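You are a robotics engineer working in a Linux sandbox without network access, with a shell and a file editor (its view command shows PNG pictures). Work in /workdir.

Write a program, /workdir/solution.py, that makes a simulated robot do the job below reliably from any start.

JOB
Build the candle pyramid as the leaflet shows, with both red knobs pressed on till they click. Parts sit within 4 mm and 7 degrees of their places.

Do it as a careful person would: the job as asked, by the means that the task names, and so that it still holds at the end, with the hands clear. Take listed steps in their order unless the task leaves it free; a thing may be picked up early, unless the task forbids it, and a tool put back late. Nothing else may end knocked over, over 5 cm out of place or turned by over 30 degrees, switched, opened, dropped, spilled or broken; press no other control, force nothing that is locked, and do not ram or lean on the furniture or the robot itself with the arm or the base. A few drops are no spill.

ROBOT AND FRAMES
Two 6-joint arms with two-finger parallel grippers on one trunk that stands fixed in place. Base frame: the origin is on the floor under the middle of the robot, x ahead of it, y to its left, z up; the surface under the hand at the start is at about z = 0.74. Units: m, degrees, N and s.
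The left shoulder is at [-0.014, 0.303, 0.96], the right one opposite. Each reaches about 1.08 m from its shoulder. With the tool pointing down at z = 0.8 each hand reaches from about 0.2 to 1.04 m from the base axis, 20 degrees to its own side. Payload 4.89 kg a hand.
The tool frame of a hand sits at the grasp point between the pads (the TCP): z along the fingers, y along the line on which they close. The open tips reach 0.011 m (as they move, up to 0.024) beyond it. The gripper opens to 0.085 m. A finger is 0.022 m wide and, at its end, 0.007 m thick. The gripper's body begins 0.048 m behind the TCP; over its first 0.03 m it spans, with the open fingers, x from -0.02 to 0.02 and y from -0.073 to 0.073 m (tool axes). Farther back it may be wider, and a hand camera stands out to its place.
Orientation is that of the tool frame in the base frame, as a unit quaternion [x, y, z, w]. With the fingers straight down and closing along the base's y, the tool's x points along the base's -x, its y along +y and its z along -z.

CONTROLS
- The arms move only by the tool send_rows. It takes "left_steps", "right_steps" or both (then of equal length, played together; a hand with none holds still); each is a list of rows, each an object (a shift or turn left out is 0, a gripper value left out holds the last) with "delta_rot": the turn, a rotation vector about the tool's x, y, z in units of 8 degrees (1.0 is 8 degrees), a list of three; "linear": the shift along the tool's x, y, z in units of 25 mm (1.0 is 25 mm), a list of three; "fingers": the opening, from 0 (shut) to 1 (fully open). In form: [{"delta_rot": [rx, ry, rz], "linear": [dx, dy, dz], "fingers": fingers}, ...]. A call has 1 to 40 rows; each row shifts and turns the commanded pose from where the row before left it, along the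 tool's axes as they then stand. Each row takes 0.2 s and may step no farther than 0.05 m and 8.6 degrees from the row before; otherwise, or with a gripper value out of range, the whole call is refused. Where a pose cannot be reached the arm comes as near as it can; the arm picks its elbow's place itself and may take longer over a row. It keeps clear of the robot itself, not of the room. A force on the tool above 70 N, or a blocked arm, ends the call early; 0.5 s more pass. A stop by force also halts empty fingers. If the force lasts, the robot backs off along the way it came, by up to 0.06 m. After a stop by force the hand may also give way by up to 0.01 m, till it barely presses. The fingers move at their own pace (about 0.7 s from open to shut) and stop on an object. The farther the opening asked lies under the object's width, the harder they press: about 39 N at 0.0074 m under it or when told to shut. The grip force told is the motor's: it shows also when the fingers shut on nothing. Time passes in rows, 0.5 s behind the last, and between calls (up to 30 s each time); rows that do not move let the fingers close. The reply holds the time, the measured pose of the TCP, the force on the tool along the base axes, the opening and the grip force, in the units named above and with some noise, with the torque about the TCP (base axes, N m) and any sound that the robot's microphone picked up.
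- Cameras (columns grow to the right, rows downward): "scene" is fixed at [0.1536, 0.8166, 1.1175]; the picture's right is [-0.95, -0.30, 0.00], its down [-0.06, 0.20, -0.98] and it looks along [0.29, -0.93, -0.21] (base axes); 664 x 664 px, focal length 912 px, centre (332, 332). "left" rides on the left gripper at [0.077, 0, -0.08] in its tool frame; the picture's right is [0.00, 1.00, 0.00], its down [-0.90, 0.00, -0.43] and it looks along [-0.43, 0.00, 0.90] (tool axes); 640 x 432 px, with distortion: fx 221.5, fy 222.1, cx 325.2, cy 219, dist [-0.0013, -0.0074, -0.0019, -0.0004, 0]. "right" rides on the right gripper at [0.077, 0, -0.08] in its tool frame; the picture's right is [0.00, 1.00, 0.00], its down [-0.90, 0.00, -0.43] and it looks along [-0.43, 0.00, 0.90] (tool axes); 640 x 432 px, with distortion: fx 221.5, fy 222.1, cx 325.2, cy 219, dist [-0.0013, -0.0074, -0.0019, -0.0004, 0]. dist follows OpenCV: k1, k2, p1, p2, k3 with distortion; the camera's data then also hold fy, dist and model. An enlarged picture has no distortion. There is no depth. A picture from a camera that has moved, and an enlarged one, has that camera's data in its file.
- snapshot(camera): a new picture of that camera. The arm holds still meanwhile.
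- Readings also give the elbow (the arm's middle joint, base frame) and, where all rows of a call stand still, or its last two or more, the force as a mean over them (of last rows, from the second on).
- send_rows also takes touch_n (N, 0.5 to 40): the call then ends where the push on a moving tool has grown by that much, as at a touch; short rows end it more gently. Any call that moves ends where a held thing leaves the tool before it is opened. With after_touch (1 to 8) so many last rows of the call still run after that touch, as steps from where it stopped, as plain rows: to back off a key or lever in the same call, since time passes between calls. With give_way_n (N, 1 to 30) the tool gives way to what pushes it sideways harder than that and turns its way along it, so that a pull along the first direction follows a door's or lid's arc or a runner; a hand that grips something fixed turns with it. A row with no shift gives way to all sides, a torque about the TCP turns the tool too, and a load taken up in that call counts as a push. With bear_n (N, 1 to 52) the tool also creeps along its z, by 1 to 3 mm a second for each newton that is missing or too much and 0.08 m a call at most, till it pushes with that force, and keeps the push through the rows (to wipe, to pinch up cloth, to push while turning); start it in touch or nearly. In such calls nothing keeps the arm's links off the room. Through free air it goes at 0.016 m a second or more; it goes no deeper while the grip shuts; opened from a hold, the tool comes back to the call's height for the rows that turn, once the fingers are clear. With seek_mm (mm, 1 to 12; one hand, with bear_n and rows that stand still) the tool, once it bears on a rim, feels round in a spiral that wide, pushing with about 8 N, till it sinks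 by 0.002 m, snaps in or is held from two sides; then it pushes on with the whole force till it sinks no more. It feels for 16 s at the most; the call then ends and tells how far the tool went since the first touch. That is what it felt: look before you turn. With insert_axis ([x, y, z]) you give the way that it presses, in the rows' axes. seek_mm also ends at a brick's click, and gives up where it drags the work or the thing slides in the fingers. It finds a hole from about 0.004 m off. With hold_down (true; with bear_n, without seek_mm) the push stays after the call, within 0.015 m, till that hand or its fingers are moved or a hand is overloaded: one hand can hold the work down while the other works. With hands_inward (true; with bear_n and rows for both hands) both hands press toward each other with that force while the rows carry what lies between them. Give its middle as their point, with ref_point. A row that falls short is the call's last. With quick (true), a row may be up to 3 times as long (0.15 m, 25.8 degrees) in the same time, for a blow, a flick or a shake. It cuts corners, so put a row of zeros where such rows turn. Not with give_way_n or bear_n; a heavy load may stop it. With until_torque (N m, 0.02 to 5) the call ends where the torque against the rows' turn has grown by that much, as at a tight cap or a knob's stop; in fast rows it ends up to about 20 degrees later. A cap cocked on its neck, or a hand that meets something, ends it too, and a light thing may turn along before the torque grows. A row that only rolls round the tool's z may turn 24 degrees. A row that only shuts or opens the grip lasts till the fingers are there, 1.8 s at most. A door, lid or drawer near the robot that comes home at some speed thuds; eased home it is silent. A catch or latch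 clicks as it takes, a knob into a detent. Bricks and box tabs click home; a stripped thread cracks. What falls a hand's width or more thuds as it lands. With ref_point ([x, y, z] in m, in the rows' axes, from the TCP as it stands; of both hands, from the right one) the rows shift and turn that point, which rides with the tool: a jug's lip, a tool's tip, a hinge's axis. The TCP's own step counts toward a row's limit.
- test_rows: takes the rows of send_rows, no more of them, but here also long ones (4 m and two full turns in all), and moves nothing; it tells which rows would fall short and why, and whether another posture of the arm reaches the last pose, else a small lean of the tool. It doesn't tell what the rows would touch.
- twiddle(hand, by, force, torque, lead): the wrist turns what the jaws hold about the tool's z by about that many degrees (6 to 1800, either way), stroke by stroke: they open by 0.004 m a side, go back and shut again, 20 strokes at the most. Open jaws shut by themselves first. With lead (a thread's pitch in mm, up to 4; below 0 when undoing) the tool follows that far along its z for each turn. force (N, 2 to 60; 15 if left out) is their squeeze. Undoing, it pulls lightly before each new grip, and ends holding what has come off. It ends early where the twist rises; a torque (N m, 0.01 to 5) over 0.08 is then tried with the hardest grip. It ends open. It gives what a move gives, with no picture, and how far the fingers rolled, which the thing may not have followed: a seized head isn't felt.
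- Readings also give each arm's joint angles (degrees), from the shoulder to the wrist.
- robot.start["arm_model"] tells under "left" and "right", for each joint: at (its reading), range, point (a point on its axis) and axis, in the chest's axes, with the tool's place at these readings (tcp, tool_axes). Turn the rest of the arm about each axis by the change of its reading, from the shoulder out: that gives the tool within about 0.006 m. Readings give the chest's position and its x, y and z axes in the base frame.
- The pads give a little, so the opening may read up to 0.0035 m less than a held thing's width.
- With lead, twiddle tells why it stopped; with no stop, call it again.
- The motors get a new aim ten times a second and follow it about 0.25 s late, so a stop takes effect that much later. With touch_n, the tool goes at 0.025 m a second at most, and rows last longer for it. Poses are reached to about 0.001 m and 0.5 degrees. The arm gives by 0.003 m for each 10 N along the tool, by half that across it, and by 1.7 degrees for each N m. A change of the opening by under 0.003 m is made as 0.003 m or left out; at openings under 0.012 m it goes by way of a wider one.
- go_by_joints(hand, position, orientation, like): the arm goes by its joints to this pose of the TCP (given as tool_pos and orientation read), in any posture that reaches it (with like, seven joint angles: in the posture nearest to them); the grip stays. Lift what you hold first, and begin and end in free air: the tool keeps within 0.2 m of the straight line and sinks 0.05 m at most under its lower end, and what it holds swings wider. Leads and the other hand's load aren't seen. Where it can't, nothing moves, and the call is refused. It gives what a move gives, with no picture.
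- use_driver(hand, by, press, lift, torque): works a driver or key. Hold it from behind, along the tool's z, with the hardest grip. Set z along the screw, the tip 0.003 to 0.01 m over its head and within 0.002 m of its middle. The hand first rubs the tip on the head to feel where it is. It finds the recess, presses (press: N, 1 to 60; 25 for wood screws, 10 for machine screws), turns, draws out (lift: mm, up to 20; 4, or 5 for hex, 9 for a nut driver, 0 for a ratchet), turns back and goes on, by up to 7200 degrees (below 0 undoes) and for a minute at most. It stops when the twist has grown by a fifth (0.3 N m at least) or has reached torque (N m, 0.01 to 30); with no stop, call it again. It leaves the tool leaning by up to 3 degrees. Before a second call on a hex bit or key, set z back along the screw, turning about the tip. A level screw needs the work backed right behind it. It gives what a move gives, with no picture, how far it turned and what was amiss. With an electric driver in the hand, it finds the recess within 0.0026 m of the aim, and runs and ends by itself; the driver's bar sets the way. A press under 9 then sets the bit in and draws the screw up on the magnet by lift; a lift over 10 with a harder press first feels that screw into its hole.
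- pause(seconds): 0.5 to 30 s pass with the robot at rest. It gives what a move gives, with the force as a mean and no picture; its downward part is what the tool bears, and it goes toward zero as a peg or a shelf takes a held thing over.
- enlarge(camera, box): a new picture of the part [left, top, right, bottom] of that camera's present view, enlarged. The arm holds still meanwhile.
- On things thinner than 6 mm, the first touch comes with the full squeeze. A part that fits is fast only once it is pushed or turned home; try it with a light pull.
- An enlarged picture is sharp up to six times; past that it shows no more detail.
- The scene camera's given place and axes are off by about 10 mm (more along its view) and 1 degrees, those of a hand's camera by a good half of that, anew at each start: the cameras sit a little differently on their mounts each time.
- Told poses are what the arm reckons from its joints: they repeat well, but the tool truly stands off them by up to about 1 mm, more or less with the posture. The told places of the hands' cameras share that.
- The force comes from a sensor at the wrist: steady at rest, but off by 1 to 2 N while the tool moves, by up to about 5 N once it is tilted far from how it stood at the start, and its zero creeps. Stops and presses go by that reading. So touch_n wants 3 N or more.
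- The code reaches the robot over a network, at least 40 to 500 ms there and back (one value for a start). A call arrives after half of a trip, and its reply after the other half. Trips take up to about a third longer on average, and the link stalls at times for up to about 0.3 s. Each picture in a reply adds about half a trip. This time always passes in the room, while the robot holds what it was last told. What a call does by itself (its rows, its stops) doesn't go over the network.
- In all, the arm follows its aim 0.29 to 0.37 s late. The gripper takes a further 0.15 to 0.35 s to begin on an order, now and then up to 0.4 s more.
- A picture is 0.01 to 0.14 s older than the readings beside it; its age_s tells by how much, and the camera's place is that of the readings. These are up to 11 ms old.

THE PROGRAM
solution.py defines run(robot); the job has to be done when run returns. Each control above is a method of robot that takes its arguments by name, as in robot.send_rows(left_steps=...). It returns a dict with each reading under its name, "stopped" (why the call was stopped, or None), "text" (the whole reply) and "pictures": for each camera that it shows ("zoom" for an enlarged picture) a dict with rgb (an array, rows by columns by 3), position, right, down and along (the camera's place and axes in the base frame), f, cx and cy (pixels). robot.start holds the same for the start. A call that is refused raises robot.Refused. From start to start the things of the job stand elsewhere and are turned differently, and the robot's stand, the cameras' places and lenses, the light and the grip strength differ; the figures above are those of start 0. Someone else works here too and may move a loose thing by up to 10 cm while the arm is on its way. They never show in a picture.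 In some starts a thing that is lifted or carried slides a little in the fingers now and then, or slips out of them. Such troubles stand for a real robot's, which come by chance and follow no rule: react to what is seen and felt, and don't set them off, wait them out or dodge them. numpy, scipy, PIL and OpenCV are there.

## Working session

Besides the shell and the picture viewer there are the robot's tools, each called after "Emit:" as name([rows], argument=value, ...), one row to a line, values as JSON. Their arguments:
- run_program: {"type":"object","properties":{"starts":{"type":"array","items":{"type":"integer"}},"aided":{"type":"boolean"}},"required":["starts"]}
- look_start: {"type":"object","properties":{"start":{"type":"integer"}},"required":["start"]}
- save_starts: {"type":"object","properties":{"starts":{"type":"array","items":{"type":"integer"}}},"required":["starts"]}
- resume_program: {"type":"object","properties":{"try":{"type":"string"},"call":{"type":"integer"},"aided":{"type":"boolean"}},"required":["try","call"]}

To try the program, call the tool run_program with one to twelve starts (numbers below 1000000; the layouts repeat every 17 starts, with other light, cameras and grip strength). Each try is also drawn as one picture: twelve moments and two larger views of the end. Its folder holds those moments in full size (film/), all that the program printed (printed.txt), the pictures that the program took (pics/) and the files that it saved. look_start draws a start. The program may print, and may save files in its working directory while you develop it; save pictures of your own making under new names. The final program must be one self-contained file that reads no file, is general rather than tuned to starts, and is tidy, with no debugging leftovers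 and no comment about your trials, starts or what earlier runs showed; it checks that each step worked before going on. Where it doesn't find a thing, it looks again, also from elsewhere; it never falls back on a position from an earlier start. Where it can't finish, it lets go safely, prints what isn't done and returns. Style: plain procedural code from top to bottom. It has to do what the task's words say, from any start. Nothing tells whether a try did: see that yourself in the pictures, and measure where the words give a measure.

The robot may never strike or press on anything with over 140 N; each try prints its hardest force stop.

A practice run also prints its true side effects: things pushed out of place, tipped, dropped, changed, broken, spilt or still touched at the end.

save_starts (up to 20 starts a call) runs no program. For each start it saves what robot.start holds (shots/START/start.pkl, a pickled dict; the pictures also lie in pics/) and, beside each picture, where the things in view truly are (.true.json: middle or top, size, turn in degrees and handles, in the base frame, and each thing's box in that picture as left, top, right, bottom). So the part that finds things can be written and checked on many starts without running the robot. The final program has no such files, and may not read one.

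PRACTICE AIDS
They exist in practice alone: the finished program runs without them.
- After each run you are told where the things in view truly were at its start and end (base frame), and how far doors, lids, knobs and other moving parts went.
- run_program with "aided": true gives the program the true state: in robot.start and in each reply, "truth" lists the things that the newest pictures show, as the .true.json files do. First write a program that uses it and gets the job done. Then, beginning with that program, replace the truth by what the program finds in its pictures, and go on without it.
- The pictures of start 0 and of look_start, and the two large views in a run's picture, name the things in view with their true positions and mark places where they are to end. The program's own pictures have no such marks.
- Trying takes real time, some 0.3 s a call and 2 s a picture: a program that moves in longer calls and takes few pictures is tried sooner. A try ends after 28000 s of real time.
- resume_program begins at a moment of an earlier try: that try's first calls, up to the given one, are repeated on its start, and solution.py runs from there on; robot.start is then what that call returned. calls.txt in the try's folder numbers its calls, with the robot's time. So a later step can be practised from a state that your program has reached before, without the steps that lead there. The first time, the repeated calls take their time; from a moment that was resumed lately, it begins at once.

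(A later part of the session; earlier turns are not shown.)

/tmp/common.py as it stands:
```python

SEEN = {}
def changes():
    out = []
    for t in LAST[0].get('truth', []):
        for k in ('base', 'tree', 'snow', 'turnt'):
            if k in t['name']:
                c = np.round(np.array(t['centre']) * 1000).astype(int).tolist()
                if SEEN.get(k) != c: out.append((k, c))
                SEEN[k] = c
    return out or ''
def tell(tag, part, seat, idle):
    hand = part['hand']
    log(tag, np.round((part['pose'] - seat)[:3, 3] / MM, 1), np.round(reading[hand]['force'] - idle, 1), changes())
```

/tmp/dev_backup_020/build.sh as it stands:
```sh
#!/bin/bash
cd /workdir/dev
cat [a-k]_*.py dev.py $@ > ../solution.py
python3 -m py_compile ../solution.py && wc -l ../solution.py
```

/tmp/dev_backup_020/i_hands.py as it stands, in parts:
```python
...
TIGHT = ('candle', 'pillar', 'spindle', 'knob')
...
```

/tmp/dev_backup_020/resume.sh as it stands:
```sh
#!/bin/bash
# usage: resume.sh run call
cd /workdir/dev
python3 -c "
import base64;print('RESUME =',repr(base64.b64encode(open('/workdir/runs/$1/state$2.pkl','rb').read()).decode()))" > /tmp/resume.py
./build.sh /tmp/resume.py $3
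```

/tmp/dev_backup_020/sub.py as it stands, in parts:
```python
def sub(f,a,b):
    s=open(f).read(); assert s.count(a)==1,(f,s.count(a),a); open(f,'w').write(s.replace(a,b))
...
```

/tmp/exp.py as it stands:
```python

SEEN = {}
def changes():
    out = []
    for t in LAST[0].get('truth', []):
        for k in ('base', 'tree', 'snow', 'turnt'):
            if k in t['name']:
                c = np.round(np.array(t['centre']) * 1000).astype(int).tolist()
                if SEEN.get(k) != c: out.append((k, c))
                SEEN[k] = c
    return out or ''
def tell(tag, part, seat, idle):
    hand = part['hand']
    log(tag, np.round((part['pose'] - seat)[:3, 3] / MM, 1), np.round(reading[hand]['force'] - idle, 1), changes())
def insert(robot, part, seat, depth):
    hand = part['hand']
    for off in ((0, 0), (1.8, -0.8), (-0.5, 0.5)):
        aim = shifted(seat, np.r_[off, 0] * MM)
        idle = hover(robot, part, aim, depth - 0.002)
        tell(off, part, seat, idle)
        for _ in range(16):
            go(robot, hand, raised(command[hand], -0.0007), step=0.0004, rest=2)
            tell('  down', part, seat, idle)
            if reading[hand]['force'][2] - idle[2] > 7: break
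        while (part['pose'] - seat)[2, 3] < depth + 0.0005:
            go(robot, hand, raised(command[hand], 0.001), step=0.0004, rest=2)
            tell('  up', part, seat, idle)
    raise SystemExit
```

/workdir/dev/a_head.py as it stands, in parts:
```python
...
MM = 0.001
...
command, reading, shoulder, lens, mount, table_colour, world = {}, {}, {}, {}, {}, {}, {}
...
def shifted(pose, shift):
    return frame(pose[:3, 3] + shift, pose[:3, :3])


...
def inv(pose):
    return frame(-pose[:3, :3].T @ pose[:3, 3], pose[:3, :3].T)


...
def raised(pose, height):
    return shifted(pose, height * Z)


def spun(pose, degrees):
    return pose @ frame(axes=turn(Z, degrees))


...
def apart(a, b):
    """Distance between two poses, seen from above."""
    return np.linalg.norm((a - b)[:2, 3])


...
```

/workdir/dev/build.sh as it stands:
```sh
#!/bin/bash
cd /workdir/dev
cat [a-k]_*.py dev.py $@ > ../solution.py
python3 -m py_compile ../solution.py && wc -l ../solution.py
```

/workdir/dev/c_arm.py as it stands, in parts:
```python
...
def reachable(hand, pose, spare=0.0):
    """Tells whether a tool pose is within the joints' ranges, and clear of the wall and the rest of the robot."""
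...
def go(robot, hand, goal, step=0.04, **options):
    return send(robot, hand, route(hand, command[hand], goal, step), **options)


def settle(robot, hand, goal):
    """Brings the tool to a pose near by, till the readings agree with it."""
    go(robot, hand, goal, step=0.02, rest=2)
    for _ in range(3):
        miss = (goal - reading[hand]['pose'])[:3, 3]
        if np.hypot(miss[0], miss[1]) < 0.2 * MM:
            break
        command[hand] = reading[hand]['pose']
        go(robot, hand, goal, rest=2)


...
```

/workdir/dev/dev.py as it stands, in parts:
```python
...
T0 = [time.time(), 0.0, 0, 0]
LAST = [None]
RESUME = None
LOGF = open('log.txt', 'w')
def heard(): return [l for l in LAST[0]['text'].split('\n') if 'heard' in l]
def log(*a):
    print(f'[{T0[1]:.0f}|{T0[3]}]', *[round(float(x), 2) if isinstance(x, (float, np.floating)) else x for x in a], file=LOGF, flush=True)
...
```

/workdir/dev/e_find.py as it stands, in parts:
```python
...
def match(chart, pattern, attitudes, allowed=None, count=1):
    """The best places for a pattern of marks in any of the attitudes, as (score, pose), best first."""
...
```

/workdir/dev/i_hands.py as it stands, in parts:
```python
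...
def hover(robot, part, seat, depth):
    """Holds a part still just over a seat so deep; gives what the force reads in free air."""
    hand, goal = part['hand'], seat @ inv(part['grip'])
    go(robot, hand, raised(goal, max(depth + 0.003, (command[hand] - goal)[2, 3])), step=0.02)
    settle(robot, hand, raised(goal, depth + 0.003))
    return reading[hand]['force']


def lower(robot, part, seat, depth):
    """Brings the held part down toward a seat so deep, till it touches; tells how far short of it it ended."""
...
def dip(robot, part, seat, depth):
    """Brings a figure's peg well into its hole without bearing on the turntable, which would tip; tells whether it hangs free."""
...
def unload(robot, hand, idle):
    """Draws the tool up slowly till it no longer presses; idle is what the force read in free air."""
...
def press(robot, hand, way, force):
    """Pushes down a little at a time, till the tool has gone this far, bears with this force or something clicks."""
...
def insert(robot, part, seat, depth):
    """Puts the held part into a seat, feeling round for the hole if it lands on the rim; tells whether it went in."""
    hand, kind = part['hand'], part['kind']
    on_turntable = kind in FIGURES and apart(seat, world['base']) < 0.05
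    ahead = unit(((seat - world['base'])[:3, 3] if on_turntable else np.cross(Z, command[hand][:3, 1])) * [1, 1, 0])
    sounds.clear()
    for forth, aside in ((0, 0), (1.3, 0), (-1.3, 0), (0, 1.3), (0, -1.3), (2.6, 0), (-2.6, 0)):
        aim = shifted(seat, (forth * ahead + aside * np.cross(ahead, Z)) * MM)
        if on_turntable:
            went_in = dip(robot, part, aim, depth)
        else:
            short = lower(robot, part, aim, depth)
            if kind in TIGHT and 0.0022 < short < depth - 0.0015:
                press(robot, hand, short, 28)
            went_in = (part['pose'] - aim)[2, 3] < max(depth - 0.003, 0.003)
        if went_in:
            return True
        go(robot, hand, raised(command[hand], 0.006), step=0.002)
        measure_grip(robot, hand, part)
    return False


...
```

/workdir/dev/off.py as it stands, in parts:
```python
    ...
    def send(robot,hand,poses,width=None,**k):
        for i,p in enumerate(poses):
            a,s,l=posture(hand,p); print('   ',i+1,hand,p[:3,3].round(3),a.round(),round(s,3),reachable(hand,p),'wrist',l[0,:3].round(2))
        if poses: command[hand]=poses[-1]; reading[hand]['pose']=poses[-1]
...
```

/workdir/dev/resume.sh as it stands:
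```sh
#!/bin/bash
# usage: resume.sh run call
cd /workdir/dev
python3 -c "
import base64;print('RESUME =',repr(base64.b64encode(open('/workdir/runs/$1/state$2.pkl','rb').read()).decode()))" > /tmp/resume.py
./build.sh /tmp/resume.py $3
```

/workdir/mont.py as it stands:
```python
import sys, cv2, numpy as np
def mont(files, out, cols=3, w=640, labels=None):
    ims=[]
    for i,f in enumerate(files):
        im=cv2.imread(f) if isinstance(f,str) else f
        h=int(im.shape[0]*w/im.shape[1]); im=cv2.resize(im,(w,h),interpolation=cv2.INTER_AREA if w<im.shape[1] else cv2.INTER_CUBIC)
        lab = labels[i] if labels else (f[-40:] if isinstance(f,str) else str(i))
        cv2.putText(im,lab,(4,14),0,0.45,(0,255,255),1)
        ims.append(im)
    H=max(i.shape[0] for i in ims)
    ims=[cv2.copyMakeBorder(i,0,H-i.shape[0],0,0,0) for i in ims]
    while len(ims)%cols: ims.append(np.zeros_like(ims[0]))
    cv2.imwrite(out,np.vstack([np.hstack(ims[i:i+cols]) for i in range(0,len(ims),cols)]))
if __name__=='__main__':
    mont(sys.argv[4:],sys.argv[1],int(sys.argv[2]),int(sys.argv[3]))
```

```bash
cd /workdir/runs; for d in 028* 029* 030*; do echo == $d; cut -d' ' -f2- $d/log.txt | tr -s ' ' | cut -c1-150 | tail -n 32; done
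```

```text
== 028_start5
 T [-0.7 -1.3 0.4] 855.0 38.3 [('base', [0.63, 0.21, 0.751]), ('turntable', [0.63, 0.21, 0.771]), ('tree', [0.606, 0.187, 0.791]), ('snowman', [0.654,
== 029_start5
 T [ 0.3 -0.6 0.9] 850.0 26.5 [('base', [0.63, 0.21, 0.751]), ('turntable', [0.63, 0.21, 0.771]), ('tree', [0.606, 0.187, 0.791]), ('snowman', [0.654,
 T [0. 0. 1.] 802.9 26.5 [('base', [0.63, 0.21, 0.751]), ('turntable', [0.63, 0.21, 0.771]), ('tree', [0.606, 0.187, 0.791]), ('snowman', [0.654, 0.23
 T [0.1 0.2 0.9] 803.2 26.5 [('base', [0.63, 0.21, 0.751]), ('turntable', [0.63, 0.21, 0.771]), ('tree', [0.606, 0.187, 0.791]), ('snowman', [0.654, 0
 T [0.1 0.3 0.7] 803.2 26.5 [('base', [0.63, 0.21, 0.751]), ('turntable', [0.63, 0.21, 0.771]), ('tree', [0.606, 0.187, 0.791]), ('snowman', [0.654, 0
 T [0.1 0. 0.9] 803.2 26.5 [('base', [0.63, 0.21, 0.751]), ('turntable', [0.63, 0.21, 0.771]), ('tree', [0.606, 0.187, 0.791]), ('snowman', [0.654, 0.
 T [0.2 0.1 0.3] 803.1 26.5 [('base', [0.63, 0.21, 0.751]), ('turntable', [0.63, 0.21, 0.771]), ('tree', [0.606, 0.187, 0.791]), ('snowman', [0.654, 0
 T [0. 0. 0.6] 803.2 14.0 [('base', [0.63, 0.21, 0.751]), ('turntable', [0.63, 0.21, 0.771]), ('tree', [0.606, 0.187, 0.791]), ('snowman', [0.654, 0.2
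 shut 14.0 [0. 0. 0.6] [-0.34 -0.73 0.02]
 T [0.1 0. 0.2] 849.7 14.0 [('base', [0.63, 0.21, 0.751]), ('turntable', [0.63, 0.21, 0.771]), ('tree', [0.606, 0.187, 0.791]), ('snowman', [0.654, 0.
 carry [[0.47, 0.31, 0.85], [0.47, 0.31, 0.85], [0.71, 0.28, 0.85], [0.7, 0.2, 0.85], [0.7, 0.2, 0.84]]
 T [-0.3 -0.5 0.8] 839.3 14.0 [('base', [0.63, 0.21, 0.751]), ('turntable', [0.63, 0.21, 0.771]), ('tree', [0.606, 0.187, 0.791]), ('snowman', [0.654,
 T [-0.3 -0.3 0.7] 838.8 14.0 [('base', [0.63, 0.21, 0.751]), ('turntable', [0.63, 0.21, 0.771]), ('tree', [0.606, 0.187, 0.791]), ('snowman', [0.654,
 T [0. 0.2 0.1] 839.0 14.0 [('base', [0.63, 0.21, 0.751]), ('turntable', [0.63, 0.21, 0.771]), ('tree', [0.606, 0.187, 0.791]), ('snowman', [0.654, 0.
 base [52, 53] share 0.76 moved [-0.19 -0.06 0.3 ] -0.07 0.02
 T [ 0.1 -0.6 0.4] 839.2 14.0 [('base', [0.63, 0.21, 0.751]), ('turntable', [0.63, 0.21, 0.771]), ('tree', [0.606, 0.187, 0.791]), ('snowman', [0.654,
 grip 54 0.71 0.8
 grip 54 share 0.8 shift [ 1.02 -0.08 0.22] foot [ 0.43 -0.18 0.23] turn [0.37 0.77 0. ]
 T [ 0.4 -0.4 0.4] 839.0 14.0 [('base', [0.63, 0.21, 0.751]), ('turntable', [0.63, 0.21, 0.771]), ('tree', [0.606, 0.187, 0.791]), ('snowman', [0.654,
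 T [-0.1 -0.4 0.5] 822.4 14.0 [('base', [0.63, 0.21, 0.751]), ('turntable', [0.63, 0.21, 0.771]), ('tree', [0.606, 0.187, 0.791]), ('snowman', [0.654,
 T [ 0.2 -0.3 0.7] 821.3 14.0 [('base', [0.63, 0.21, 0.751]), ('turntable', [0.63, 0.21, 0.771]), ('tree', [0.606, 0.187, 0.791]), ('snowman', [0.654,
 T [ 0.2 -0.1 0.5] 821.4 14.0 [('base', [0.63, 0.21, 0.751]), ('turntable', [0.63, 0.21, 0.771]), ('tree', [0.606, 0.187, 0.791]), ('snowman', [0.654,
 T [ 0. -0.5 0.5] 821.5 14.0 [('base', [0.63, 0.21, 0.751]), ('turntable', [0.63, 0.21, 0.771]), ('tree', [0.606, 0.187, 0.791]), ('snowman', [0.654, 
 T [1.5 0.9 5.8] 805.4 14.0 [('base', [0.63, 0.21, 0.751]), ('turntable', [0.63, 0.21, 0.771]), ('tree', [0.605, 0.187, 0.792]), ('snowman', [0.654, 0
 lower [ 0.36 -0.72 -0.64] [1.5 0.9 5.8] False []
 T [2.5 0.4 3. ] 805.4 14.0 [('base', [0.63, 0.21, 0.751]), ('turntable', [0.63, 0.21, 0.771]), ('tree', [0.605, 0.187, 0.791]), ('snowman', [0.654, 0
 T [2.4 0.5 1. ] 805.4 14.0 [('base', [0.63, 0.21, 0.751]), ('turntable', [0.63, 0.21, 0.771]), ('tree', [0.605, 0.187, 0.791]), ('snowman', [0.654, 0
 T [0. 0. 0.6] 805.6 25.7 [('base', [0.63, 0.21, 0.751]), ('turntable', [0.629, 0.21, 0.771]), ('tree', [0.605, 0.187, 0.791]), ('snowman', [0.654, 0.
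 T [0.1 0. 0.4] 853.1 25.7 [('base', [0.63, 0.21, 0.751]), ('turntable', [0.629, 0.21, 0.771]), ('tree', [0.605, 0.187, 0.791]), ('snowman', [0.654, 0
 T [-0.4 -0.2 0.9] 853.3 25.7 [('base', [0.63, 0.21, 0.751]), ('turntable', [0.629, 0.21, 0.771]), ('tree', [0.605, 0.187, 0.791]), ('snowman', [0.654
 T [-0.2 -0.4 0.9] 853.7 25.7 [('base', [0.63, 0.21, 0.751]), ('turntable', [0.629, 0.21, 0.771]), ('tree', [0.605, 0.187, 0.791]), ('snowman', [0.654
 inspect candle [55, 56] share 0.81 moved [-0.6 -0.25 -0.37] at [0.7 0.2 0.75] tilt 0.79
 seated candle True 0.92 -0.37 0.79 False
== 030_start5
T [ 0. -0.1 1.1] [ 0. 0.05 -0.02] [700.6 205.5 816.8] [[0.701, 0.206, 0.792]] [[0.63, 0.21, 0.751], [0.63, 0.21, 0.771], [0.606, 0.187, 0.791], [0.654
T [-0.4 0.2 5.3] [ 0. 0.11 -0.03] [700.7 205.4 816.8] [[0.701, 0.206, 0.791]] [[0.63, 0.21, 0.751], [0.63, 0.21, 0.771], [0.606, 0.187, 0.792], [0.654
T [-1.3 0.4 9.4] [ 0.05 0.15 -0.02] [700.9 205.4 816.7] [[0.701, 0.206, 0.791]] [[0.63, 0.21, 0.751], [0.63, 0.21, 0.772], [0.606, 0.188, 0.792], [0.6
T [ 1.3 -1.4 3.8] [-0.08 -0.05 -0.02] [701.5 204.6 812.5] [[0.702, 0.205, 0.787]] [[0.63, 0.21, 0.751], [0.63, 0.21, 0.771], [0.646, 0.179, 0.783], [0
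T [ 0.2 -2.1 4.7] [-0.1 0.03 -0.02] [701.3 204.6 810.3] [[0.702, 0.205, 0.785]] [[0.63, 0.21, 0.751], [0.63, 0.21, 0.771], [0.647, 0.172, 0.783], [0.6
T [ 0.2 -2.3 4.4] [-0.06 0.03 -0.02] [701.2 204.6 808.4] [[0.702, 0.205, 0.783]] [[0.63, 0.21, 0.751], [0.63, 0.21, 0.771], [0.647, 0.172, 0.783], [0.
T [ 0. -2.2 4.5] [-0.09 0.03 -0.02] [701.4 204.5 806.2] [[0.702, 0.204, 0.781]] [[0.63, 0.21, 0.751], [0.63, 0.21, 0.771], [0.647, 0.172, 0.783], [0.6
T [ 0.8 -2. 8.7] [-0.05 0.04 -0.02] [701.3 204.5 805.8] [[0.702, 0.204, 0.781]] [[0.63, 0.21, 0.751], [0.63, 0.21, 0.772], [0.647, 0.173, 0.783], [0.6
T [-0.1 -1.6 13.4] [-0.01 0.12 -0.02] [701.5 204.2 805.5] [[0.702, 0.205, 0.78]] [[0.63, 0.21, 0.751], [0.631, 0.21, 0.772], [0.647, 0.175, 0.783], [0
T [-0.5 -1. 17.3] [-0.05 0.19 -0.02] [701.8 204.4 805.3] [[0.702, 0.205, 0.78]] [[0.63, 0.21, 0.752], [0.631, 0.21, 0.772], [0.648, 0.187, 0.784], [0.
T [-2.1 1.5 22.4] [ 0.03 0.26 -0.02] [702. 204.6 805.3] [[0.703, 0.205, 0.78]] [[0.631, 0.21, 0.752], [0.631, 0.211, 0.773], [0.648, 0.187, 0.784], [0
T [-1.9 1.2 23.8] [-0.06 0.29 -0.02] [702.3 204.4 805. ] [[0.703, 0.205, 0.78]] [[0.631, 0.21, 0.752], [0.631, 0.211, 0.773], [0.648, 0.187, 0.784], [
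T [-0.4 -0.4 24.7] [-0.12 0.15 -0.01] [702.3 204.2 803.2] [[0.703, 0.205, 0.78]] [[0.631, 0.21, 0.752], [0.631, 0.211, 0.773], [0.648, 0.187, 0.784], 
 pressed 23.6 -3.23 [-0.4 -0.4] []
T [ 0.3 -1.9 11.5] [-0.09 -0.01 -0.03] [702.1 204.1 803.4] [[0.703, 0.204, 0.78]] [[0.63, 0.21, 0.752], [0.631, 0.21, 0.772], [0.647, 0.186, 0.783], [
T [ 2.2 -2.1 4.7] [-0.1 -0.08 -0.03] [701.9 204.2 803.7] [[0.702, 0.204, 0.781]] [[0.63, 0.21, 0.751], [0.63, 0.21, 0.771], [0.647, 0.186, 0.783], [0.
T [ 2.5 -2.2 2.6] [-0.08 -0.15 -0.04] [701.8 204.3 803.7] [[0.702, 0.204, 0.781]] [[0.63, 0.21, 0.751], [0.63, 0.21, 0.771], [0.647, 0.186, 0.783], [0
T [ 0.2 -0.2 0.9] [ 0.03 0.03 -0.02] [700.7 204.8 802.7] [[0.702, 0.204, 0.781]] [[0.63, 0.21, 0.751], [0.63, 0.21, 0.771], [0.647, 0.186, 0.783], [0.
T [-0.1 -0.2 0.3] [ 0.02 0.01 -0.03] [701.2 205.1 850. ] [[0.702, 0.204, 0.781]] [[0.63, 0.21, 0.751], [0.63, 0.21, 0.771], [0.647, 0.186, 0.783], [0.
```

```bash
cd /workdir/runs; cat > /tmp/c.py <<'EOF'
import glob,re
for d in sorted(glob.glob('0*')):
    try: L=open(d+'/log.txt').read().split('\n')
    except: continue
    kind=None; out=[]; tr=[]
    for l in L:
        m=re.match(r'\[[\d|]+\] (\w+) \(',l)
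        if m: kind=m.group(1)
        if kind=='candle':
            m=re.search(r'lower \[([^\]]*)\] \[([^\]]*)\] (\w+)',l)
            if m: out.append(f"{float(m.group(1).split()[2]):.0f}{m.group(3)[0]}")
            m=re.search(r'pressed ([\d.-]+)',l)
            if m: out.append('p'+m.group(1))
        if 'TROUBLE' in l: tr.append(l.split('TROUBLE')[1][:38])
    if out and int(d[:3])<28: print(d,' '.join(out),tr[:2])
EOF
python3 /tmp/c.py; diff <(sed -n '/^def lower/,/^def dip/p' ../bak/021/i_hands.py) <(sed -n '/^def lower/,/^def dip/p' ../dev/i_hands.py)
```

```text
013_start9 8s 8s 8s 8s 8s 8s 8s [' the candle does not go in']
015_start0 6T -0F -1T 8T [' the pillar slipped out of the fingers']
021_start1 -0F -1F -0T 9T p24.1 []
021_start13 -0T -0T 0F -1T [' the base is not where it was', ' the pillar is not where it was']
021_start3 8T p25.0 8T p23.8 1T 0F [' the left arm did not get there: stopp', ' the left arm did not get there: stopp']
021_start7 7T p6.0 7T p4.4 7T p6.2 0F []
027_start10 3T p28.7 9T p28.6 6T p31.7 -0F []
027_start3 8T p22.2 8T p23.1 10T p26.0 -1F [' the snowman is not where it was', ' the tree is not where it was']
027_start4 1T -0T -0F -0T [' the pillar slipped out of the fingers']
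027_start5 10T p23.5 8T p28.3 0F 0T [' the snowman is not where it was', ' the snowman does not go in']
3,7c3,4
<     hand, goal = part['hand'], seat @ inv(part['grip'])
<     go(robot, hand, raised(goal, max(depth + 0.003, (command[hand] - goal)[2, 3])), step=0.02)
<     settle(robot, hand, raised(goal, depth + 0.003))
<     idle = reading[hand]['force'][2]
<     touched = go(robot, hand, raised(goal, -0.003), step=0.002, rest=2, touch_n=7)
---
>     hand, idle = part['hand'], hover(robot, part, seat, depth)
>     touched = go(robot, hand, raised(seat @ inv(part['grip']), -0.003), step=0.002, rest=2, touch_n=7)
9c6
<     unload(robot, hand, idle)
---
>     unload(robot, hand, idle[2])
13,113c10
< def unload(robot, hand, idle):
<     """Draws the tool up slowly till it no longer presses; idle is what the force read in free air."""
<     for _ in range(5):
<         push = reading[hand]['force'][2] - idle
<         if push < 2.5:
<             break
<         go(robot, hand, raised(command[hand], push * 0.0003), step=0.002, rest=2)
< 
< 
< def press(robot, hand, way, force):
<     """Pushes down a little at a time, till the tool has gone this far, bears with this force or something clicks."""
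<     idle, end = reading[hand]['force'][2], reading[hand]['pose'][2, 3] - way
<     for _ in range(24):
<         push = reading[hand]['force'][2] - idle
<         if push > force or reading[hand]['pose'][2, 3] + push * 0.0001 < end or clicked():
<             break
<         go(robot, hand, raised(command[hand], -0.002), step=0.001, rest=2, touch_n=25)
<     log('   pressed', push, (reading[hand]['pose'][2, 3] - end) / MM, reading[hand]['force'][:2], sounds)
<     unload(robot, hand, idle)
< 
< 
< def clicked():
<     return any('snap' in sound or 'click' in sound for sound in sounds)
< 
< 
< def insert(robot, part, seat, depth):
<     """Puts the held part into a seat, feeling round for the hole if it lands on the rim; tells whether it went in."""
<     hand, kind = part['hand'], part['kind']
<     across = unit(command[hand][:3, 1] * [1, 1, 0])
<     ahead = np.cross(Z, across)
<     sounds.clear()
<     for forth, aside in ((0, 0), (1.3, 0), (-1.3, 0), (0, 1.3), (0, -1.3), (2.6, 0), (-2.6, 0)):
<         aim = shifted(seat, (forth * ahead + aside * across) * MM)
<         short = lower(robot, part, aim, depth)
<         if kind in TIGHT and 0.0022 < short < depth - 0.0015:
<             press(robot, hand, short, 28)
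<             short = (part['pose'] - aim)[2, 3]
<         if short < max(depth - 0.003, 0.003):
<             return True
<         go(robot, hand, raised(command[hand], 0.006), step=0.002)
<         measure_grip(robot, hand, part)
<     return False
< 
< 
< def let_go(robot, part):
<     """Opens the fingers and draws them up clear of the part."""
<     hand, kind = part.pop('hand'), part['kind']
<     set_fingers(robot, hand, opening(kind))
<     go(robot, hand, within_reach(hand, raised(command[hand], rise_for(kind, part['pose'], command[hand]))), step=0.01)
< 
< 
< def set_down(robot, part, rest):
<     """Puts the held part down outside the pyramid."""
<     hand, kind = part['hand'], part['kind']
<     depth = SUNK[kind] * MM if kind in SUNK and tilt(rest) < 8 else 0
<     fly(robot, hand, within_reach(hand, raised(rest @ inv(part['grip']), depth + 0.025)))
<     measure_grip(robot, hand, part)
<     if not insert(robot, part, rest, depth):
<         lower(robot, part, rest, depth)
<     let_go(robot, part)
<     part.update(loose_part(kind, part['pose']))
< 
< 
< def put_back(robot, part):
<     """Puts the held part back where it came from, or else on a clear spot of the table."""
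<     tree, cloth = obstacles(), cKDTree(world['cloth'])
<     rests = [part['came_from']] + [spun(rest, a) for rest in resting_places(part) for a in range(0, 360, 30)]
<     rests = (rest for rest in rests if placing_risk(part['hand'], part['kind'], part['grip'], rest, 0, 0.005, tree, cloth) < np.inf)
<     set_down(robot, part, next(rests, part['came_from']))
< 
< 
< def push_home(robot, hand, part):
<     """Presses on the top of a seated part with the shut finger tips."""
<     top, tree, balls = carry(part['pose'], (TIGHT[part['kind']] * MM + 0.008) * Z), obstacles(part), hand_balls(0.0)
<     yaw = heading(top - shoulder[hand])
<     poses = [frame(top, pointing(yaw, lean, roll)) @ frame(-finger_reach(0) * Z) for lean in (0, 10, 20, 30) for roll in range(-150, 151, 30)]
<     poses = [pose for pose in poses if reachable(hand, pose) and gaps(hand, raised(pose, -0.016), balls, tree).min() > 0.002]
<     if not poses:
<         raise Trouble(f"there is no room to press the {part['kind']} home")
<     above = min(poses, key=lambda pose: posture_change(hand, pose) + 10 * angle_between(pose[:3, 2], -Z))
<     set_fingers(robot, hand, 0)
<     fly(robot, hand, raised(above, 0.02))
<     settle(robot, hand, above)
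<     sounds.clear()
<     go(robot, hand, raised(above, -0.012), step=0.002, rest=1, touch_n=5)
<     log('   tips', (reading[hand]['pose'] - above)[:3, 3] / MM, sounds)
<     press(robot, hand, 0.012, 52 if part['kind'] == 'knob' else 42)
<     part.update(pressed=part['pressed'] + 1, clicked=part['clicked'] or clicked())
<     go(robot, hand, raised(above, 0.02), step=0.01)
<     set_fingers(robot, hand, 0.06)
< 
< 
< def retreat(robot, hand):
<     """Draws a hand straight up out of the work."""
<     command[hand] = reading[hand]['pose']
<     if not held(hand) and reading[hand]['width'] > 0.003 and reading[hand]['squeeze'] > 8:
<         set_fingers(robot, hand, reading[hand]['width'] + 0.012)
<     if command[hand][2, 3] < 0.98:
<         go(robot, hand, within_reach(hand, raised(command[hand], 0.98 - command[hand][2, 3])), step=0.005, touch_n=20)
<     if not held(hand) and abs(reading[hand]['width'] - 0.06) > 0.01:
<         set_fingers(robot, hand, 0.06)
---
> def dip(robot, part, seat, depth):
```

```bash
cd /workdir/dev; cat /tmp/common.py > /tmp/exp.py; cat >> /tmp/exp.py <<'EOF'
OFFS = [(-0.6, 0.6), (1.0, 0), (0, -1.0), (0, 0)]
def insert(robot, part, seat, depth):
    hand = part['hand']
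    if part['kind'] != 'candle': raise SystemExit
    off = OFFS.pop(0)
    aim = shifted(seat, np.r_[off, 0] * MM)
    idle = hover(robot, part, aim, depth - 0.002)
    tell(off, part, seat, idle)
    h, a = depth + 0.001, 0
    for k in range(14):
        b = 12 * (-1) ** k
        poses = [spun(raised(aim, h - 0.0012 * t), a + (b - a) * t) @ inv(part['grip']) for t in (1 / 3, 2 / 3, 1)]
        send(robot, hand, poses, rest=1)
        h, a = h - 0.0012, b
        tell('  down', part, seat, idle)
        if reading[hand]['force'][2] - idle[2] > 7: break
    unload(robot, hand, idle[2])
    tell('  end', part, seat, idle)
    if not OFFS: raise SystemExit
    return True
EOF
./resume.sh 027_start5 210 /tmp/exp.py
```

```text
1874 ../solution.py
```

Emit:
resume_program(try="027_start5", call=210, aided=true)

```text
start 5: the program ran to its end; ended at 577 s after 210 calls; force stops 0; side effects: pyramid candle3 is still touched; picture: runs/035_start5/film.png
truly, at the start (base frame, m): pyramid base middle [0.63, 0.21, 0.751], turned -50.0 degrees; thin candle middle [0.422, 0.365, 0.778], turned -49.0 degrees; thin candle middle [0.468, 0.312, 0.778], turned -49.0 degrees; thin candle middle [0.464, 0.402, 0.778], turned -49.0 degrees; thin candle middle [0.51, 0.349, 0.778], turned -49.0 degrees; turned pillar middle [0.49, 0.458, 0.814], turned -49.0 degrees; turned pillar middle [0.57, 0.368, 0.814], turned -49.0 degrees; wooden tree middle [0.345, 0.252, 0.752], turned 146.0 degrees; wooden snowman middle [0.489, 0.189, 0.751], turned 82.0 degrees; thin spindle middle [0.53, 0.413, 0.817], turned -49.0 degrees; white turntable middle [0.761, 0.01, 0.767], turned -38.0 degrees; green beam middle [0.741, -0.08, 0.764], turned -38.0 degrees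; vane wheel middle [0.907, 0.007, 0.778], turned -38.0 degrees; round knob middle [0.875, -0.117, 0.768], turned -163.0 degrees; round knob middle [0.855, -0.172, 0.768], turned 86.0 degrees; green t-shirt middle [0.614, 0.558, 0.775], its own corners (two of the hem, then the upper outer ends) [[0.56, 0.473, 0.742], [0.634, 0.527, 0.741], [0.715, 0.558, 0.741], [0.521, 0.602, 0.741]], the middle of its top edge [0.655, 0.654, 0.748], 22% lying open
truly, at the end (base frame, m): pyramid base middle [0.63, 0.21, 0.751], turned -50.0 degrees; thin candle middle [0.636, 0.282, 0.781], turned -57.0 degrees; thin candle middle [0.701, 0.205, 0.781], turned -66.0 degrees; thin candle middle [0.558, 0.215, 0.781], turned -79.0 degrees; thin candle middle [0.624, 0.138, 0.781], turned -92.0 degrees; turned pillar middle [0.49, 0.458, 0.814], turned -49.0 degrees; turned pillar middle [0.57, 0.368, 0.814], turned -49.0 degrees; wooden tree middle [0.605, 0.187, 0.791], turned -16.0 degrees; wooden snowman middle [0.653, 0.233, 0.791], turned 58.0 degrees; thin spindle middle [0.53, 0.413, 0.817], turned -49.0 degrees; white turntable middle [0.629, 0.21, 0.771], turned -47.0 degrees; green beam middle [0.741, -0.08, 0.764], turned -38.0 degrees; vane wheel middle [0.907, 0.007, 0.778], turned -38.0 degrees; round knob middle [0.875, -0.117, 0.768], turned -163.0 degrees; round knob middle [0.855, -0.172, 0.768], turned 86.0 degrees; large peg board middle [0.837, -0.006, 0.749], turned -38.0 degrees
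```

```bash
cd /workdir/dev; cut -d' ' -f2- ../runs/035_start5/log.txt | tr -s ' ' | cut -c1-160 | grep -v "grip\|carry\|shut\|inspect\|^candle"
```

```text
 base [52, 53] share 0.86 moved [ 0.14 0.03 -0.04] -0.12 0.02
(-0.6, 0.6) [-0.6 0.2 14. ] [0. 0. 0.] [('base', [630, 210, 751]), ('tree', [606, 187, 791]), ('snow', [654, 233, 791]), ('turnt', [630, 210, 771])]
 down [-0.8 -0. 12.6] [-0.1 -0.1 0.4] 
 down [-0.9 -0.1 11.4] [-0.1 0.4 0.4] 
 down [-0.4 0.4 10.2] [-0.1 -0.2 0.7] 
 down [-0.1 -0.7 9.1] [ 0.7 -1.8 1.7] 
 down [0.1 0.3 8.7] [ 2.3 -0.6 2.2] [('tree', [606, 188, 791])]
 down [-0.3 -0.4 7.1] [ 3.4 -1.5 2.6] 
 down [-0.3 0.1 6.3] [3.3 0.4 1.9] 
 down [-0.1 -0.4 4.8] [ 3.2 -1.3 1.8] [('tree', [605, 188, 791])]
 down [-0.1 0.2 3.7] [1.1 0.6 3.1] 
 down [-0.2 -0.2 2.2] [3. 0.5 1.7] 
 down [-0.2 0.2 1.2] [4.3 0.4 2.2] [('turnt', [629, 210, 771])]
 down [-0. -0.3 -0. ] [ 3. -1.2 2.9] 
 down [ 0.2 0.2 -0.1] [3. 0.5 4.9] 
 down [ 0.3 -0.2 -0.1] [-0.1 0.4 7.6] [('tree', [605, 188, 792]), ('snow', [654, 233, 790]), ('turnt', [629, 210, 772])]
 end [ 0.1 -0.1 -0. ] [0.4 0.1 0.8] [('tree', [605, 188, 791]), ('snow', [654, 233, 791]), ('turnt', [629, 210, 771])]
 seated candle True 1.4 -0.4 0.92 False
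 base [59, 60] share 0.73 moved [-0.59 -0.05 0.26] 0.23 0.04
(1.0, 0) [ 0.7 -0.4 13.4] [0. 0. 0.] 
 down [ 0.7 -0.4 12.6] [ 0.1 0.1 -0.6] 
 down [ 1.1 0.5 10.9] [-0.5 -0.2 -0.1] 
 down [1.3 0.1 9.9] [-0.2 -0.3 0.3] 
 down [0.4 0.3 9.1] [-0.9 -0.5 2.5] 
 down [ 0.5 -0.1 8.2] [-0.9 -0.4 3. ] 
 down [0.5 0.3 6.9] [-0.2 -0.5 2.8] 
 down [0.5 0.2 5.7] [-0.6 -0.2 2.9] 
 down [0.3 0.2 4.4] [-0.9 -0.9 2.6] 
 down [0.4 0.1 3.3] [-0.6 0.1 1.9] 
 down [0.6 0.2 2.2] [-0.6 -0.7 2.8] 
 down [ 0.4 -0.2 0.8] [-0.7 0. 2.5] 
 down [ 0.4 -0. 0.3] [-0.7 -0.5 5.4] [('tree', [605, 188, 792]), ('snow', [654, 233, 790])]
 down [0.4 0.1 0.5] [-1.8 0.2 7.7] [('snow', [654, 233, 791]), ('turnt', [630, 210, 772])]
 end [ 0.2 -0.1 0.6] [-0.4 -0.4 -0.1] [('tree', [605, 188, 791]), ('turnt', [629, 210, 771])]
 seated candle True 0.24 -0.46 0.27 False
 base [66, 67] share 0.79 moved [ 0.49 0.17 -0.08] 0.1 0.01
(0, -1.0) [-0.2 -0.9 13.7] [0. 0. 0.] 
 down [-0. -1.2 12. ] [ 0.1 -0.3 0. ] 
 down [ 0.1 -1.1 10.8] [-0.1 -0.2 -0.3] 
 down [ 0.4 -1.2 10. ] [-0.1 -0.3 0.2] 
 down [ 0.4 -0.4 9.1] [-0.6 1.3 2. ] 
 down [-0.3 -0.4 8.5] [-0.8 0.7 2.8] 
 down [ 0.4 -0.7 7.2] [-0.4 0.3 2.8] 
 down [ 0. -0.3 6. ] [0.3 0.4 2.1] 
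 down [ 0.1 -0.4 4.9] [-0.3 0.6 2.1] 
 down [-0.1 -0.2 3.4] [0.1 2.2 2.5] 
 down [ 0.2 -0.5 2.5] [-0.7 0.5 2.8] 
 down [-0.2 -0.1 1. ] [0.4 0.6 1.9] [('tree', [605, 187, 791])]
 down [ 0.1 -0.2 -0.1] [-0.7 0. 2.6] 
 down [-0.1 -0.2 -0.5] [-0.9 0.4 5.5] [('turnt', [629, 210, 772])]
 down [ 0.1 -0.4 -0.5] [-1.2 0.4 7.6] 
 end [ 0.1 -0.4 -0.5] [2.6 0. 0. ] [('snow', [653, 233, 791]), ('turnt', [629, 210, 771])]
 seated candle True 0.78 -0.44 0.89 False
 base [73, 74] share 0.92 moved [-0.15 0.01 0.19] 0.1 0.02
(0, 0) [-0.1 -0.5 13.6] [0. 0. 0.] 
 down [ 0. -0.3 12.1] [-0.2 -0.2 0.1] 
 down [-0. -0.5 11. ] [ 0.1 -0.2 0.1] 
 down [-0.2 -0.3 9.9] [-0.1 -0.3 -0.1] 
 down [ 0.2 -0.5 8.9] [-0.2 -0.3 0. ] 
 down [ 0.3 -0.3 7.6] [-0.1 0.6 0.5] 
 down [ 0.2 -0.2 6.5] [0.2 0.4 0.5] 
 down [-0.1 -0.1 5.6] [ 0.1 -0.6 1.6] 
 down [ 0.3 -0.3 4.3] [-0.5 0.1 2. ] 
 down [ 0.1 -0.1 3. ] [0.2 0.7 1. ] 
 down [-0. -0.2 1.9] [-0.6 0.3 1.9] 
 down [-0.1 0.1 0.6] [ 0.4 -0.4 2. ] 
 down [-0.2 -0. -0.5] [-0.6 0.2 1.9] 
 down [ 0.2 -0.1 -2. ] [ 0. -0.6 1.6] 
 down [ 0.4 -0.2 -2. ] [-0.4 0.1 3.1] 
 end [ 0.4 -0.2 -2. ] [-0.2 0.1 0.1] 
real 328.26
```

```bash
cd /workdir/dev; mkdir -p ../bak/027 && cp [a-k]_*.py dev.py ../bak/027/; cat sub.py; cat > /tmp/e.py <<'EOF'
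from sub import *
sub('i_hands.py', '''def unload(robot, hand, idle):''', '''def twist_in(robot, part, seat, depth):
    """Works the held part down into a snug seat with a twist to and fro, so that it cannot stick and jolt the figures."""
    hand, idle = part['hand'], hover(robot, part, seat, depth)
    ends = [a if reachable(hand, spun(seat, a) @ inv(part['grip']), -0.003) else 0 for a in (12, -12)]
    strokes = zip(np.arange(depth + 0.003, -0.006, -0.0012), itertools.pairwise(itertools.chain([0], itertools.cycle(ends))))
    for height, (first, last) in strokes:
        poses = [spun(raised(seat, height - 0.0012 * t), first + (last - first) * t) @ inv(part['grip']) for t in (1 / 3, 2 / 3, 1)]
        send(robot, hand, poses, rest=1)
        short, push = (part['pose'] - seat)[2, 3], reading[hand]['force'][2] - idle[2]
        twists.append((round(short / MM), round(push)))
        if push > (13 if 0.0012 < short < depth - 0.0012 else 5):
            break
    log('  twist', (part['pose'] - seat)[:3, 3] / MM, ' '.join(f'{a}:{b}' for a, b in twists), ends); twists.clear()
    unload(robot, hand, idle[2])


def unload(robot, hand, idle):''')
sub('i_hands.py', '''        if on_turntable:
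            went_in = dip(robot, part, aim, depth)
        else:
            short = lower(robot, part, aim, depth)
            if kind in TIGHT and 0.0022 < short < depth - 0.0015:
                press(robot, hand, short, 28)
            went_in = (part['pose'] - aim)[2, 3] < max(depth - 0.003, 0.003)
        if went_in:
            return True
''', '''        if on_turntable:
            if dip(robot, part, aim, depth):
                return True
        elif kind in ('candle', 'pillar') and depth:
            twist_in(robot, part, aim, depth)
        else:
            short = lower(robot, part, aim, depth)
            if kind in TIGHT and 0.0022 < short < depth - 0.0015:
                press(robot, hand, short, 28)
        if not on_turntable and (part['pose'] - aim)[2, 3] < max(depth - 0.003, 0.003):
            return True
''')
sub('c_arm.py', '''    for _ in range(3):
        miss = (goal - reading[hand]['pose'])[:3, 3]
        if np.hypot(miss[0], miss[1]) < 0.2 * MM:
            break
        command[hand] = reading[hand]['pose']
        go(robot, hand, goal, rest=2)
''', '''    for _ in range(2):
        if apart(goal, reading[hand]['pose']) < 0.5 * MM:
            break
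        command[hand] = shifted(goal, 0.75 * (reading[hand]['pose'] - goal)[:3, 3])
        go(robot, hand, goal, rest=2)
''')
sub('dev.py', "LAST = [None]\n", "LAST = [None]\ntwists = []\n")
EOF
PYTHONPATH=. python3 /tmp/e.py; W=230 ./show.sh ../runs/027_start13 | grep -n "overview\|found tree\|ranked\|TROUBLE\|tree" | head -30; cat t32.py; sed -n 1,200p off.py | grep -n "^def "; cat t42.py
```

```text
def sub(f,a,b):
    s=open(f).read(); assert s.count(a)==1,(f,s.count(a),a); open(f,'w').write(s.replace(a,b))
def func(f,name,new):
    import re
    s=open(f).read(); m=re.search(r'^def '+name+r'\(.*?(?=^\S|\Z)',s[s.index('def '+name+'('):].replace('\ndef ','\n\0def ').replace('\0',''),re.S|re.M)
    i=s.index('def '+name+'('); n=re.search(r'\n\n\n+(?=\S)',s[i:]); j=i+n.start() if n else len(s.rstrip())
    open(f,'w').write(s[:i]+new.strip('\n')+s[j:])
21:[119|73] ranked [0.74, 0.62, 0.5]
22:[119|73] ranked [0.47, 0.52, 0.45]
23:[119|73] ranked [0.41, 0.29, 0.27]
38:[281|155] tree (0, -33, 12) right ('slant', (97.5), 'firm', (8.2), 'cost', (2.73)) relay
39:[324|162] inspect tree [38, 39] share 0.19 moved [ 0.2 2.53 -11.42] at [0.71 0.06 0.74] tilt 78.68
41:[331|168] again tree [40, 41] share 0.36 moved [ 38.38 -26.59 69.38] tilt 112.97
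42:[331|168] TROUBLE the tree is not where it was
43:[341|169] TROUBLE the right hand has no clear way
44:[341|169] TROUBLE the right hand has no clear way
45:[341|169] TROUBLE the right hand has no clear way
46:[341|169] TROUBLE the right hand has no clear way
47:[341|169] TROUBLE the right hand has no clear way
from off import *
import off
def views_of(run,ns):
    V=[load(run,n) for n in ns]; world.clear(); world.update(V[-1]['world']); world['cloth']=np.zeros((0,3)); parts.clear(); mount.update(V[-1]['mounts'])
    for h in HANDS: learn_table_colour(h,[v for v in V if v['hand']==h])
    return V
if __name__=='__main__':
    V=views_of('021_start3',[8,9,10,11,18,19,20,21]); off.log=lambda *a:None; find_all(V); off.log=print
    parts[:]=[p for p in parts if p['kind']!='snowman']
    ch=atlas(V,world['base'][:3,3],0.55); F=find_loose(ch,'snowman',4)
    ims=[]
    for p in F[:2]:
        print(p['pose'][:3,3],refit(p,V,3)[1])
        for v in V[4:]:
            im=overlay(v,'snowman',p['pose'],scale=3); u=((project(v,carry(p['pose'],0.026*Z))+.5)*3).astype(int)
            ims.append(cv2.getRectSubPix(im,(240,240),(float(u[0]),float(u[1]))))
    mont(ims,'/workdir/v/m.png',4,300)
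4:def log(*a): print(*[round(float(x),4) if isinstance(x,(float,np.floating)) else x for x in a])
6:def load(run,n):
13:def draw(view,pts,im=None,col=(0,255,0),scale=1):
17:def overlay(view,kind,pose,im=None,col=(255,255,0),scale=1,others=()):
20:def truth(s):
27:def state(run):
37:def err(s,kind,pose):
42:def scatter(sets,title='',W=620,H=520):
52:def loadstate(run,call):
59:def dry():
from off import *
import off
msgs=[]
off.log=lambda *a:msgs.append(a)
for s in range(int(sys.argv[1]),119,2):
    V=state(f'*_start{s}'); n=len(V); left=[v for v in V if v['hand']=='left']
    t=time.time(); find_boards([V[0]]); first='back' in world and (round(heading(world['back'][:3,0])),world['back'][:2,3].round(2).tolist())
    if len(left)==4: V=[v for v in V if v is not left[-1]]
    msgs.clear(); find_all(V)
    print(s%17,n,len(V),first,round(heading(world['back'][:3,0])),world['back'][:2,3].round(2),len(parts),[(p['kind'],round(err(s,p['kind'],p['pose']))) for p in parts if not 0<=err(s,p['kind'],p['pose'])<6],sum('ranked' in m[0] for m in msgs),round(heading(world['leaflet'][:3,0])),round(time.time()-t),flush=True)
```

```bash
cd /workdir/dev; sed -n 1,66p off.py; grep "overview\|found tree\|found snow" ../runs/027_start13/log.txt | cut -c1-260; grep "overview\|found tree\|found snow\|ranked" ../runs/027_start5/log.txt | cut -c1-260
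```

```text
import glob,sys,pickle,json,time
for _f in sorted(glob.glob('/workdir/dev/[a-k]_*.py')): exec(compile(open(_f).read(),_f,'exec'))
np.set_printoptions(precision=4,suppress=True,linewidth=200)
def log(*a): print(*[round(float(x),4) if isinstance(x,(float,np.floating)) else x for x in a])
shoulder.update(left=np.array([.06,.42,.96]),right=np.array([.06,-.42,.96])); mount.update(left=CAMERA,right=CAMERA)
def load(run,n):
    f=glob.glob(f'/workdir/runs/{run}/v{n:03d}.pkl')[0]
    d=pickle.load(open(f,'rb')); d['rgb']=cv2.imread(f[:-4]+'.png')[:,:,::-1].copy()
    d['image']=cv2.GaussianBlur(d['rgb'].astype(np.float32),(0,0),0.7)+8
    d['size']=np.array(d['rgb'].shape[1::-1])
    if 'near' not in d: d['near']=depth_map(d)
    return d
def draw(view,pts,im=None,col=(0,255,0),scale=1):
    if im is None: im=cv2.resize(view['rgb'][:,:,::-1],None,fx=scale,fy=scale,interpolation=cv2.INTER_CUBIC)
    for u in project(view,pts): cv2.circle(im,tuple(np.round(((u+.5)*scale-.5)*16).astype(int).clip(-99999,99999).tolist()),12,col,-1,cv2.LINE_AA,4)
    return im
def overlay(view,kind,pose,im=None,col=(255,255,0),scale=1,others=()):
    P=carry(pose,outline(kind,carry(inv(pose),view['camera'][:3,3])/MM)[:,:3]*MM)
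    return draw(view,P[in_sight(view,P)],im,col,scale)
def truth(s):
    T={}
    for c in ('scene','left','right'):
        for t in json.load(open(f'/workdir/shots/{s%17}/pics/000_{c}.true.json'))['things']: T[(t['name'],tuple(t['centre']))]=t
    return list(T.values())
sys.path.append('/workdir')
from mont import mont
def state(run):
    d=glob.glob(f'/workdir/runs/{run}')[0]
    st=pickle.load(open(d+'/state.pkl','rb')); mount.update(st['mount']); table_colour.update(st['table']); world.clear(); world['base']=st['base']; parts.clear(); shoulder.update(st['shoulder'])
    import re
    ns=[int(x) for l in open(d+'/log.txt') if 'overview' in l for x in re.findall(r'\d+',l.split('overview')[1])]
    V=[load(run,n) for n in ns]
    for h in HANDS: learn_table_colour(h,[v for v in V if v['hand']==h])
    return V
NAMES={'thin candle':'candle','turned pillar':'pillar','wooden tree':'tree','wooden snowman':'snowman','thin spindle':'spindle','white turntable':'turntable','green beam':'beam','vane wheel':'wheel','round knob':'knob'}
MID={'candle':31.5,'pillar':66,'tree':27.5,'snowman':26.5,'spindle':70,'turntable':19.5,'beam':6,'wheel':20,'knob':10.5}
def err(s,kind,pose):
    c=carry(pose,MID[kind]*MM*Z); T=[t for t in truth(s) if NAMES.get(t['name'])==kind]
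    if not T: return -1.
    return min(np.linalg.norm(c-t['centre']) for t in T)/MM
for _h in HANDS: lens[_h]=dict(f=221.5,centre=np.array([325.,219]),size=np.array([640,432])); command[_h]=frame([.4,-.6*SIDE[_h],1.06],pointing(0)); reading[_h]=dict(pose=command[_h],width=.085,squeeze=0)
def scatter(sets,title='',W=620,H=520):
    A=np.vstack([s[0] for s in sets if len(s[0])]); lo,hi=A.min(0),A.max(0); pad=(hi-lo)*.04+1e-9; lo=lo-pad; hi=hi+pad
    im=np.full((H,W,3),255,np.uint8); f=lambda p:(int((p[0]-lo[0])/(hi[0]-lo[0])*W),int(H-(p[1]-lo[1])/(hi[1]-lo[1])*H))
    for k in (0,1):
        st=10**np.floor(np.log10((hi-lo)[k]/3)); st*=5 if (hi-lo)[k]/st>20 else 2 if (hi-lo)[k]/st>12 else 1
        for x in np.arange(np.ceil(lo[k]/st)*st,hi[k],st):
            a,b=((x,lo[1]),(x,hi[1])) if k==0 else ((lo[0],x),(hi[0],x)); cv2.line(im,f(a),f(b),(220,220,220)); cv2.putText(im,f'{x:.3g}',(f(a)[0]+2,f(a)[1]-3),0,.4,(0,0,0))
    for P,c,r in sets:
        for p in P: cv2.circle(im,f(p),r,c,-1)
    cv2.putText(im,title,(200,14),0,.55,(0,0,0)); return im
def loadstate(run,call):
    S,t=pickle.load(open(f'/workdir/runs/{run}/state{call}.pkl','rb'))
    for k in S:
        if isinstance(S[k],dict): globals()[k].clear(); globals()[k].update(S[k])
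        else: globals()[k][:]=S[k]
    for p in parts:
        if 'seat' in p: p['seat']=next(s for s in SEATS if s[0]==p['seat'][0] and s[2][:2]==p['seat'][2][:2])
def dry():
    g=globals(); g['test']=lambda *a:''
    def send(robot,hand,poses,width=None,**k):
        for i,p in enumerate(poses):
            a,s,l=posture(hand,p); print('   ',i+1,hand,p[:3,3].round(3),a.round(),round(s,3),reachable(hand,p),'wrist',l[0,:3].round(2))
        if poses: command[hand]=poses[-1]; reading[hand]['pose']=poses[-1]
    g['send']=send
    class Stop(Exception): pass
[58|35] overview right [9, 10, 11]
[119|73] overview left [20, 21, 22, 23]
[119|73]   found tree [(0.52, [0.371, -0.051, 0.77], 99), (0.47, [0.681, 0.052, 0.752], 99), (0.45, [0.648, -0.088, 0.759], 60)]
[119|73]   found snowman [(0.41, [0.371, -0.121, 0.778], 0), (0.29, [0.758, -0.158, 0.752], 99), (0.27, [0.843, -0.151, 0.758], 60)]
[341|169] overview right []
[341|169] overview right []
[341|169] overview right []
[341|169] overview right []
[341|169] overview right []
[48|41] overview right [10, 11, 12, 13]
[95|79] overview left [22, 23, 24, 25]
[95|79]   found tree [(0.65, [0.345, 0.25, 0.752], 99), (0.43, [0.517, 0.587, 0.752], 99), (0.43, [0.515, 0.557, 0.759], 60)]
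[95|79]   found snowman [(0.53, [0.49, 0.187, 0.752], 99), (0.4, [0.635, 0.752, 0.752], 99), (0.33, [0.467, 0.19, 0.752], 99)]
[95|79]   ranked [0.53, 0.33, 0.4]
[732|538] overview right [107, 108, 109, 110]
[748|552] overview left [111, 112, 113, 114]
[760|561]   ranked [0.81, 0.67, 0.47]
[760|561]   found tree [(0.46, [0.584, 0.466, 0.752], 99), (0.43, [0.516, 0.586, 0.752], 99), (0.43, [0.694, 0.538, 0.752], 99)]
[760|561]   ranked [0.46, 0.43, 0.43]
[760|561]   found snowman [(0.43, [0.786, 0.273, 0.752], 99), (0.36, [0.859, 0.563, 0.752], 99), (0.35, [0.771, 0.288, 0.758], 60)]
[760|561]   ranked [0.43, 0.35, 0.36]
[951|680] overview right [130, 131, 132, 133]
[967|694] overview left [134, 135, 136, 137]
[967|694]   found tree [(0.48, [0.514, 0.553, 0.759], 60), (0.47, [0.519, 0.588, 0.752], 99), (0.44, [0.579, 0.473, 0.752], 99)]
[967|694]   ranked [0.47, 0.44, 0.48]
[967|694]   found snowman [(0.37, [0.659, 0.208, 0.776], 60), (0.35, [0.639, 0.753, 0.752], 99)]
[1025|720] overview right [141, 142, 143, 144]
[1039|731] overview left [145, 146, 147]
[1039|731]   found tree [(0.46, [0.516, 0.586, 0.752], 99), (0.46, [0.514, 0.556, 0.759], 60), (0.45, [0.584, 0.466, 0.752], 99)]
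[1039|731]   ranked [0.46, 0.46, 0.45]
[1039|731]   found snowman [(0.36, [0.656, 0.201, 0.776], 60), (0.32, [0.641, 0.756, 0.758], 60)]
[1140|778] overview right [156, 157, 158, 159]
[1156|792] overview left [160, 161, 162, 163]
[1168|801]   found tree [(0.49, [0.516, 0.586, 0.752], 99), (0.46, [0.584, 0.466, 0.752], 99), (0.43, [0.549, 0.518, 0.752], 99)]
[1168|801]   ranked [0.49, 0.46, 0.43]
[1168|801]   found snowman [(0.44, [0.786, 0.273, 0.752], 99), (0.36, [0.609, 0.236, 0.776], 60), (0.36, [0.639, 0.186, 0.77], 99)]
[1168|801]   ranked [0.44, 0.36, 0.36]
```

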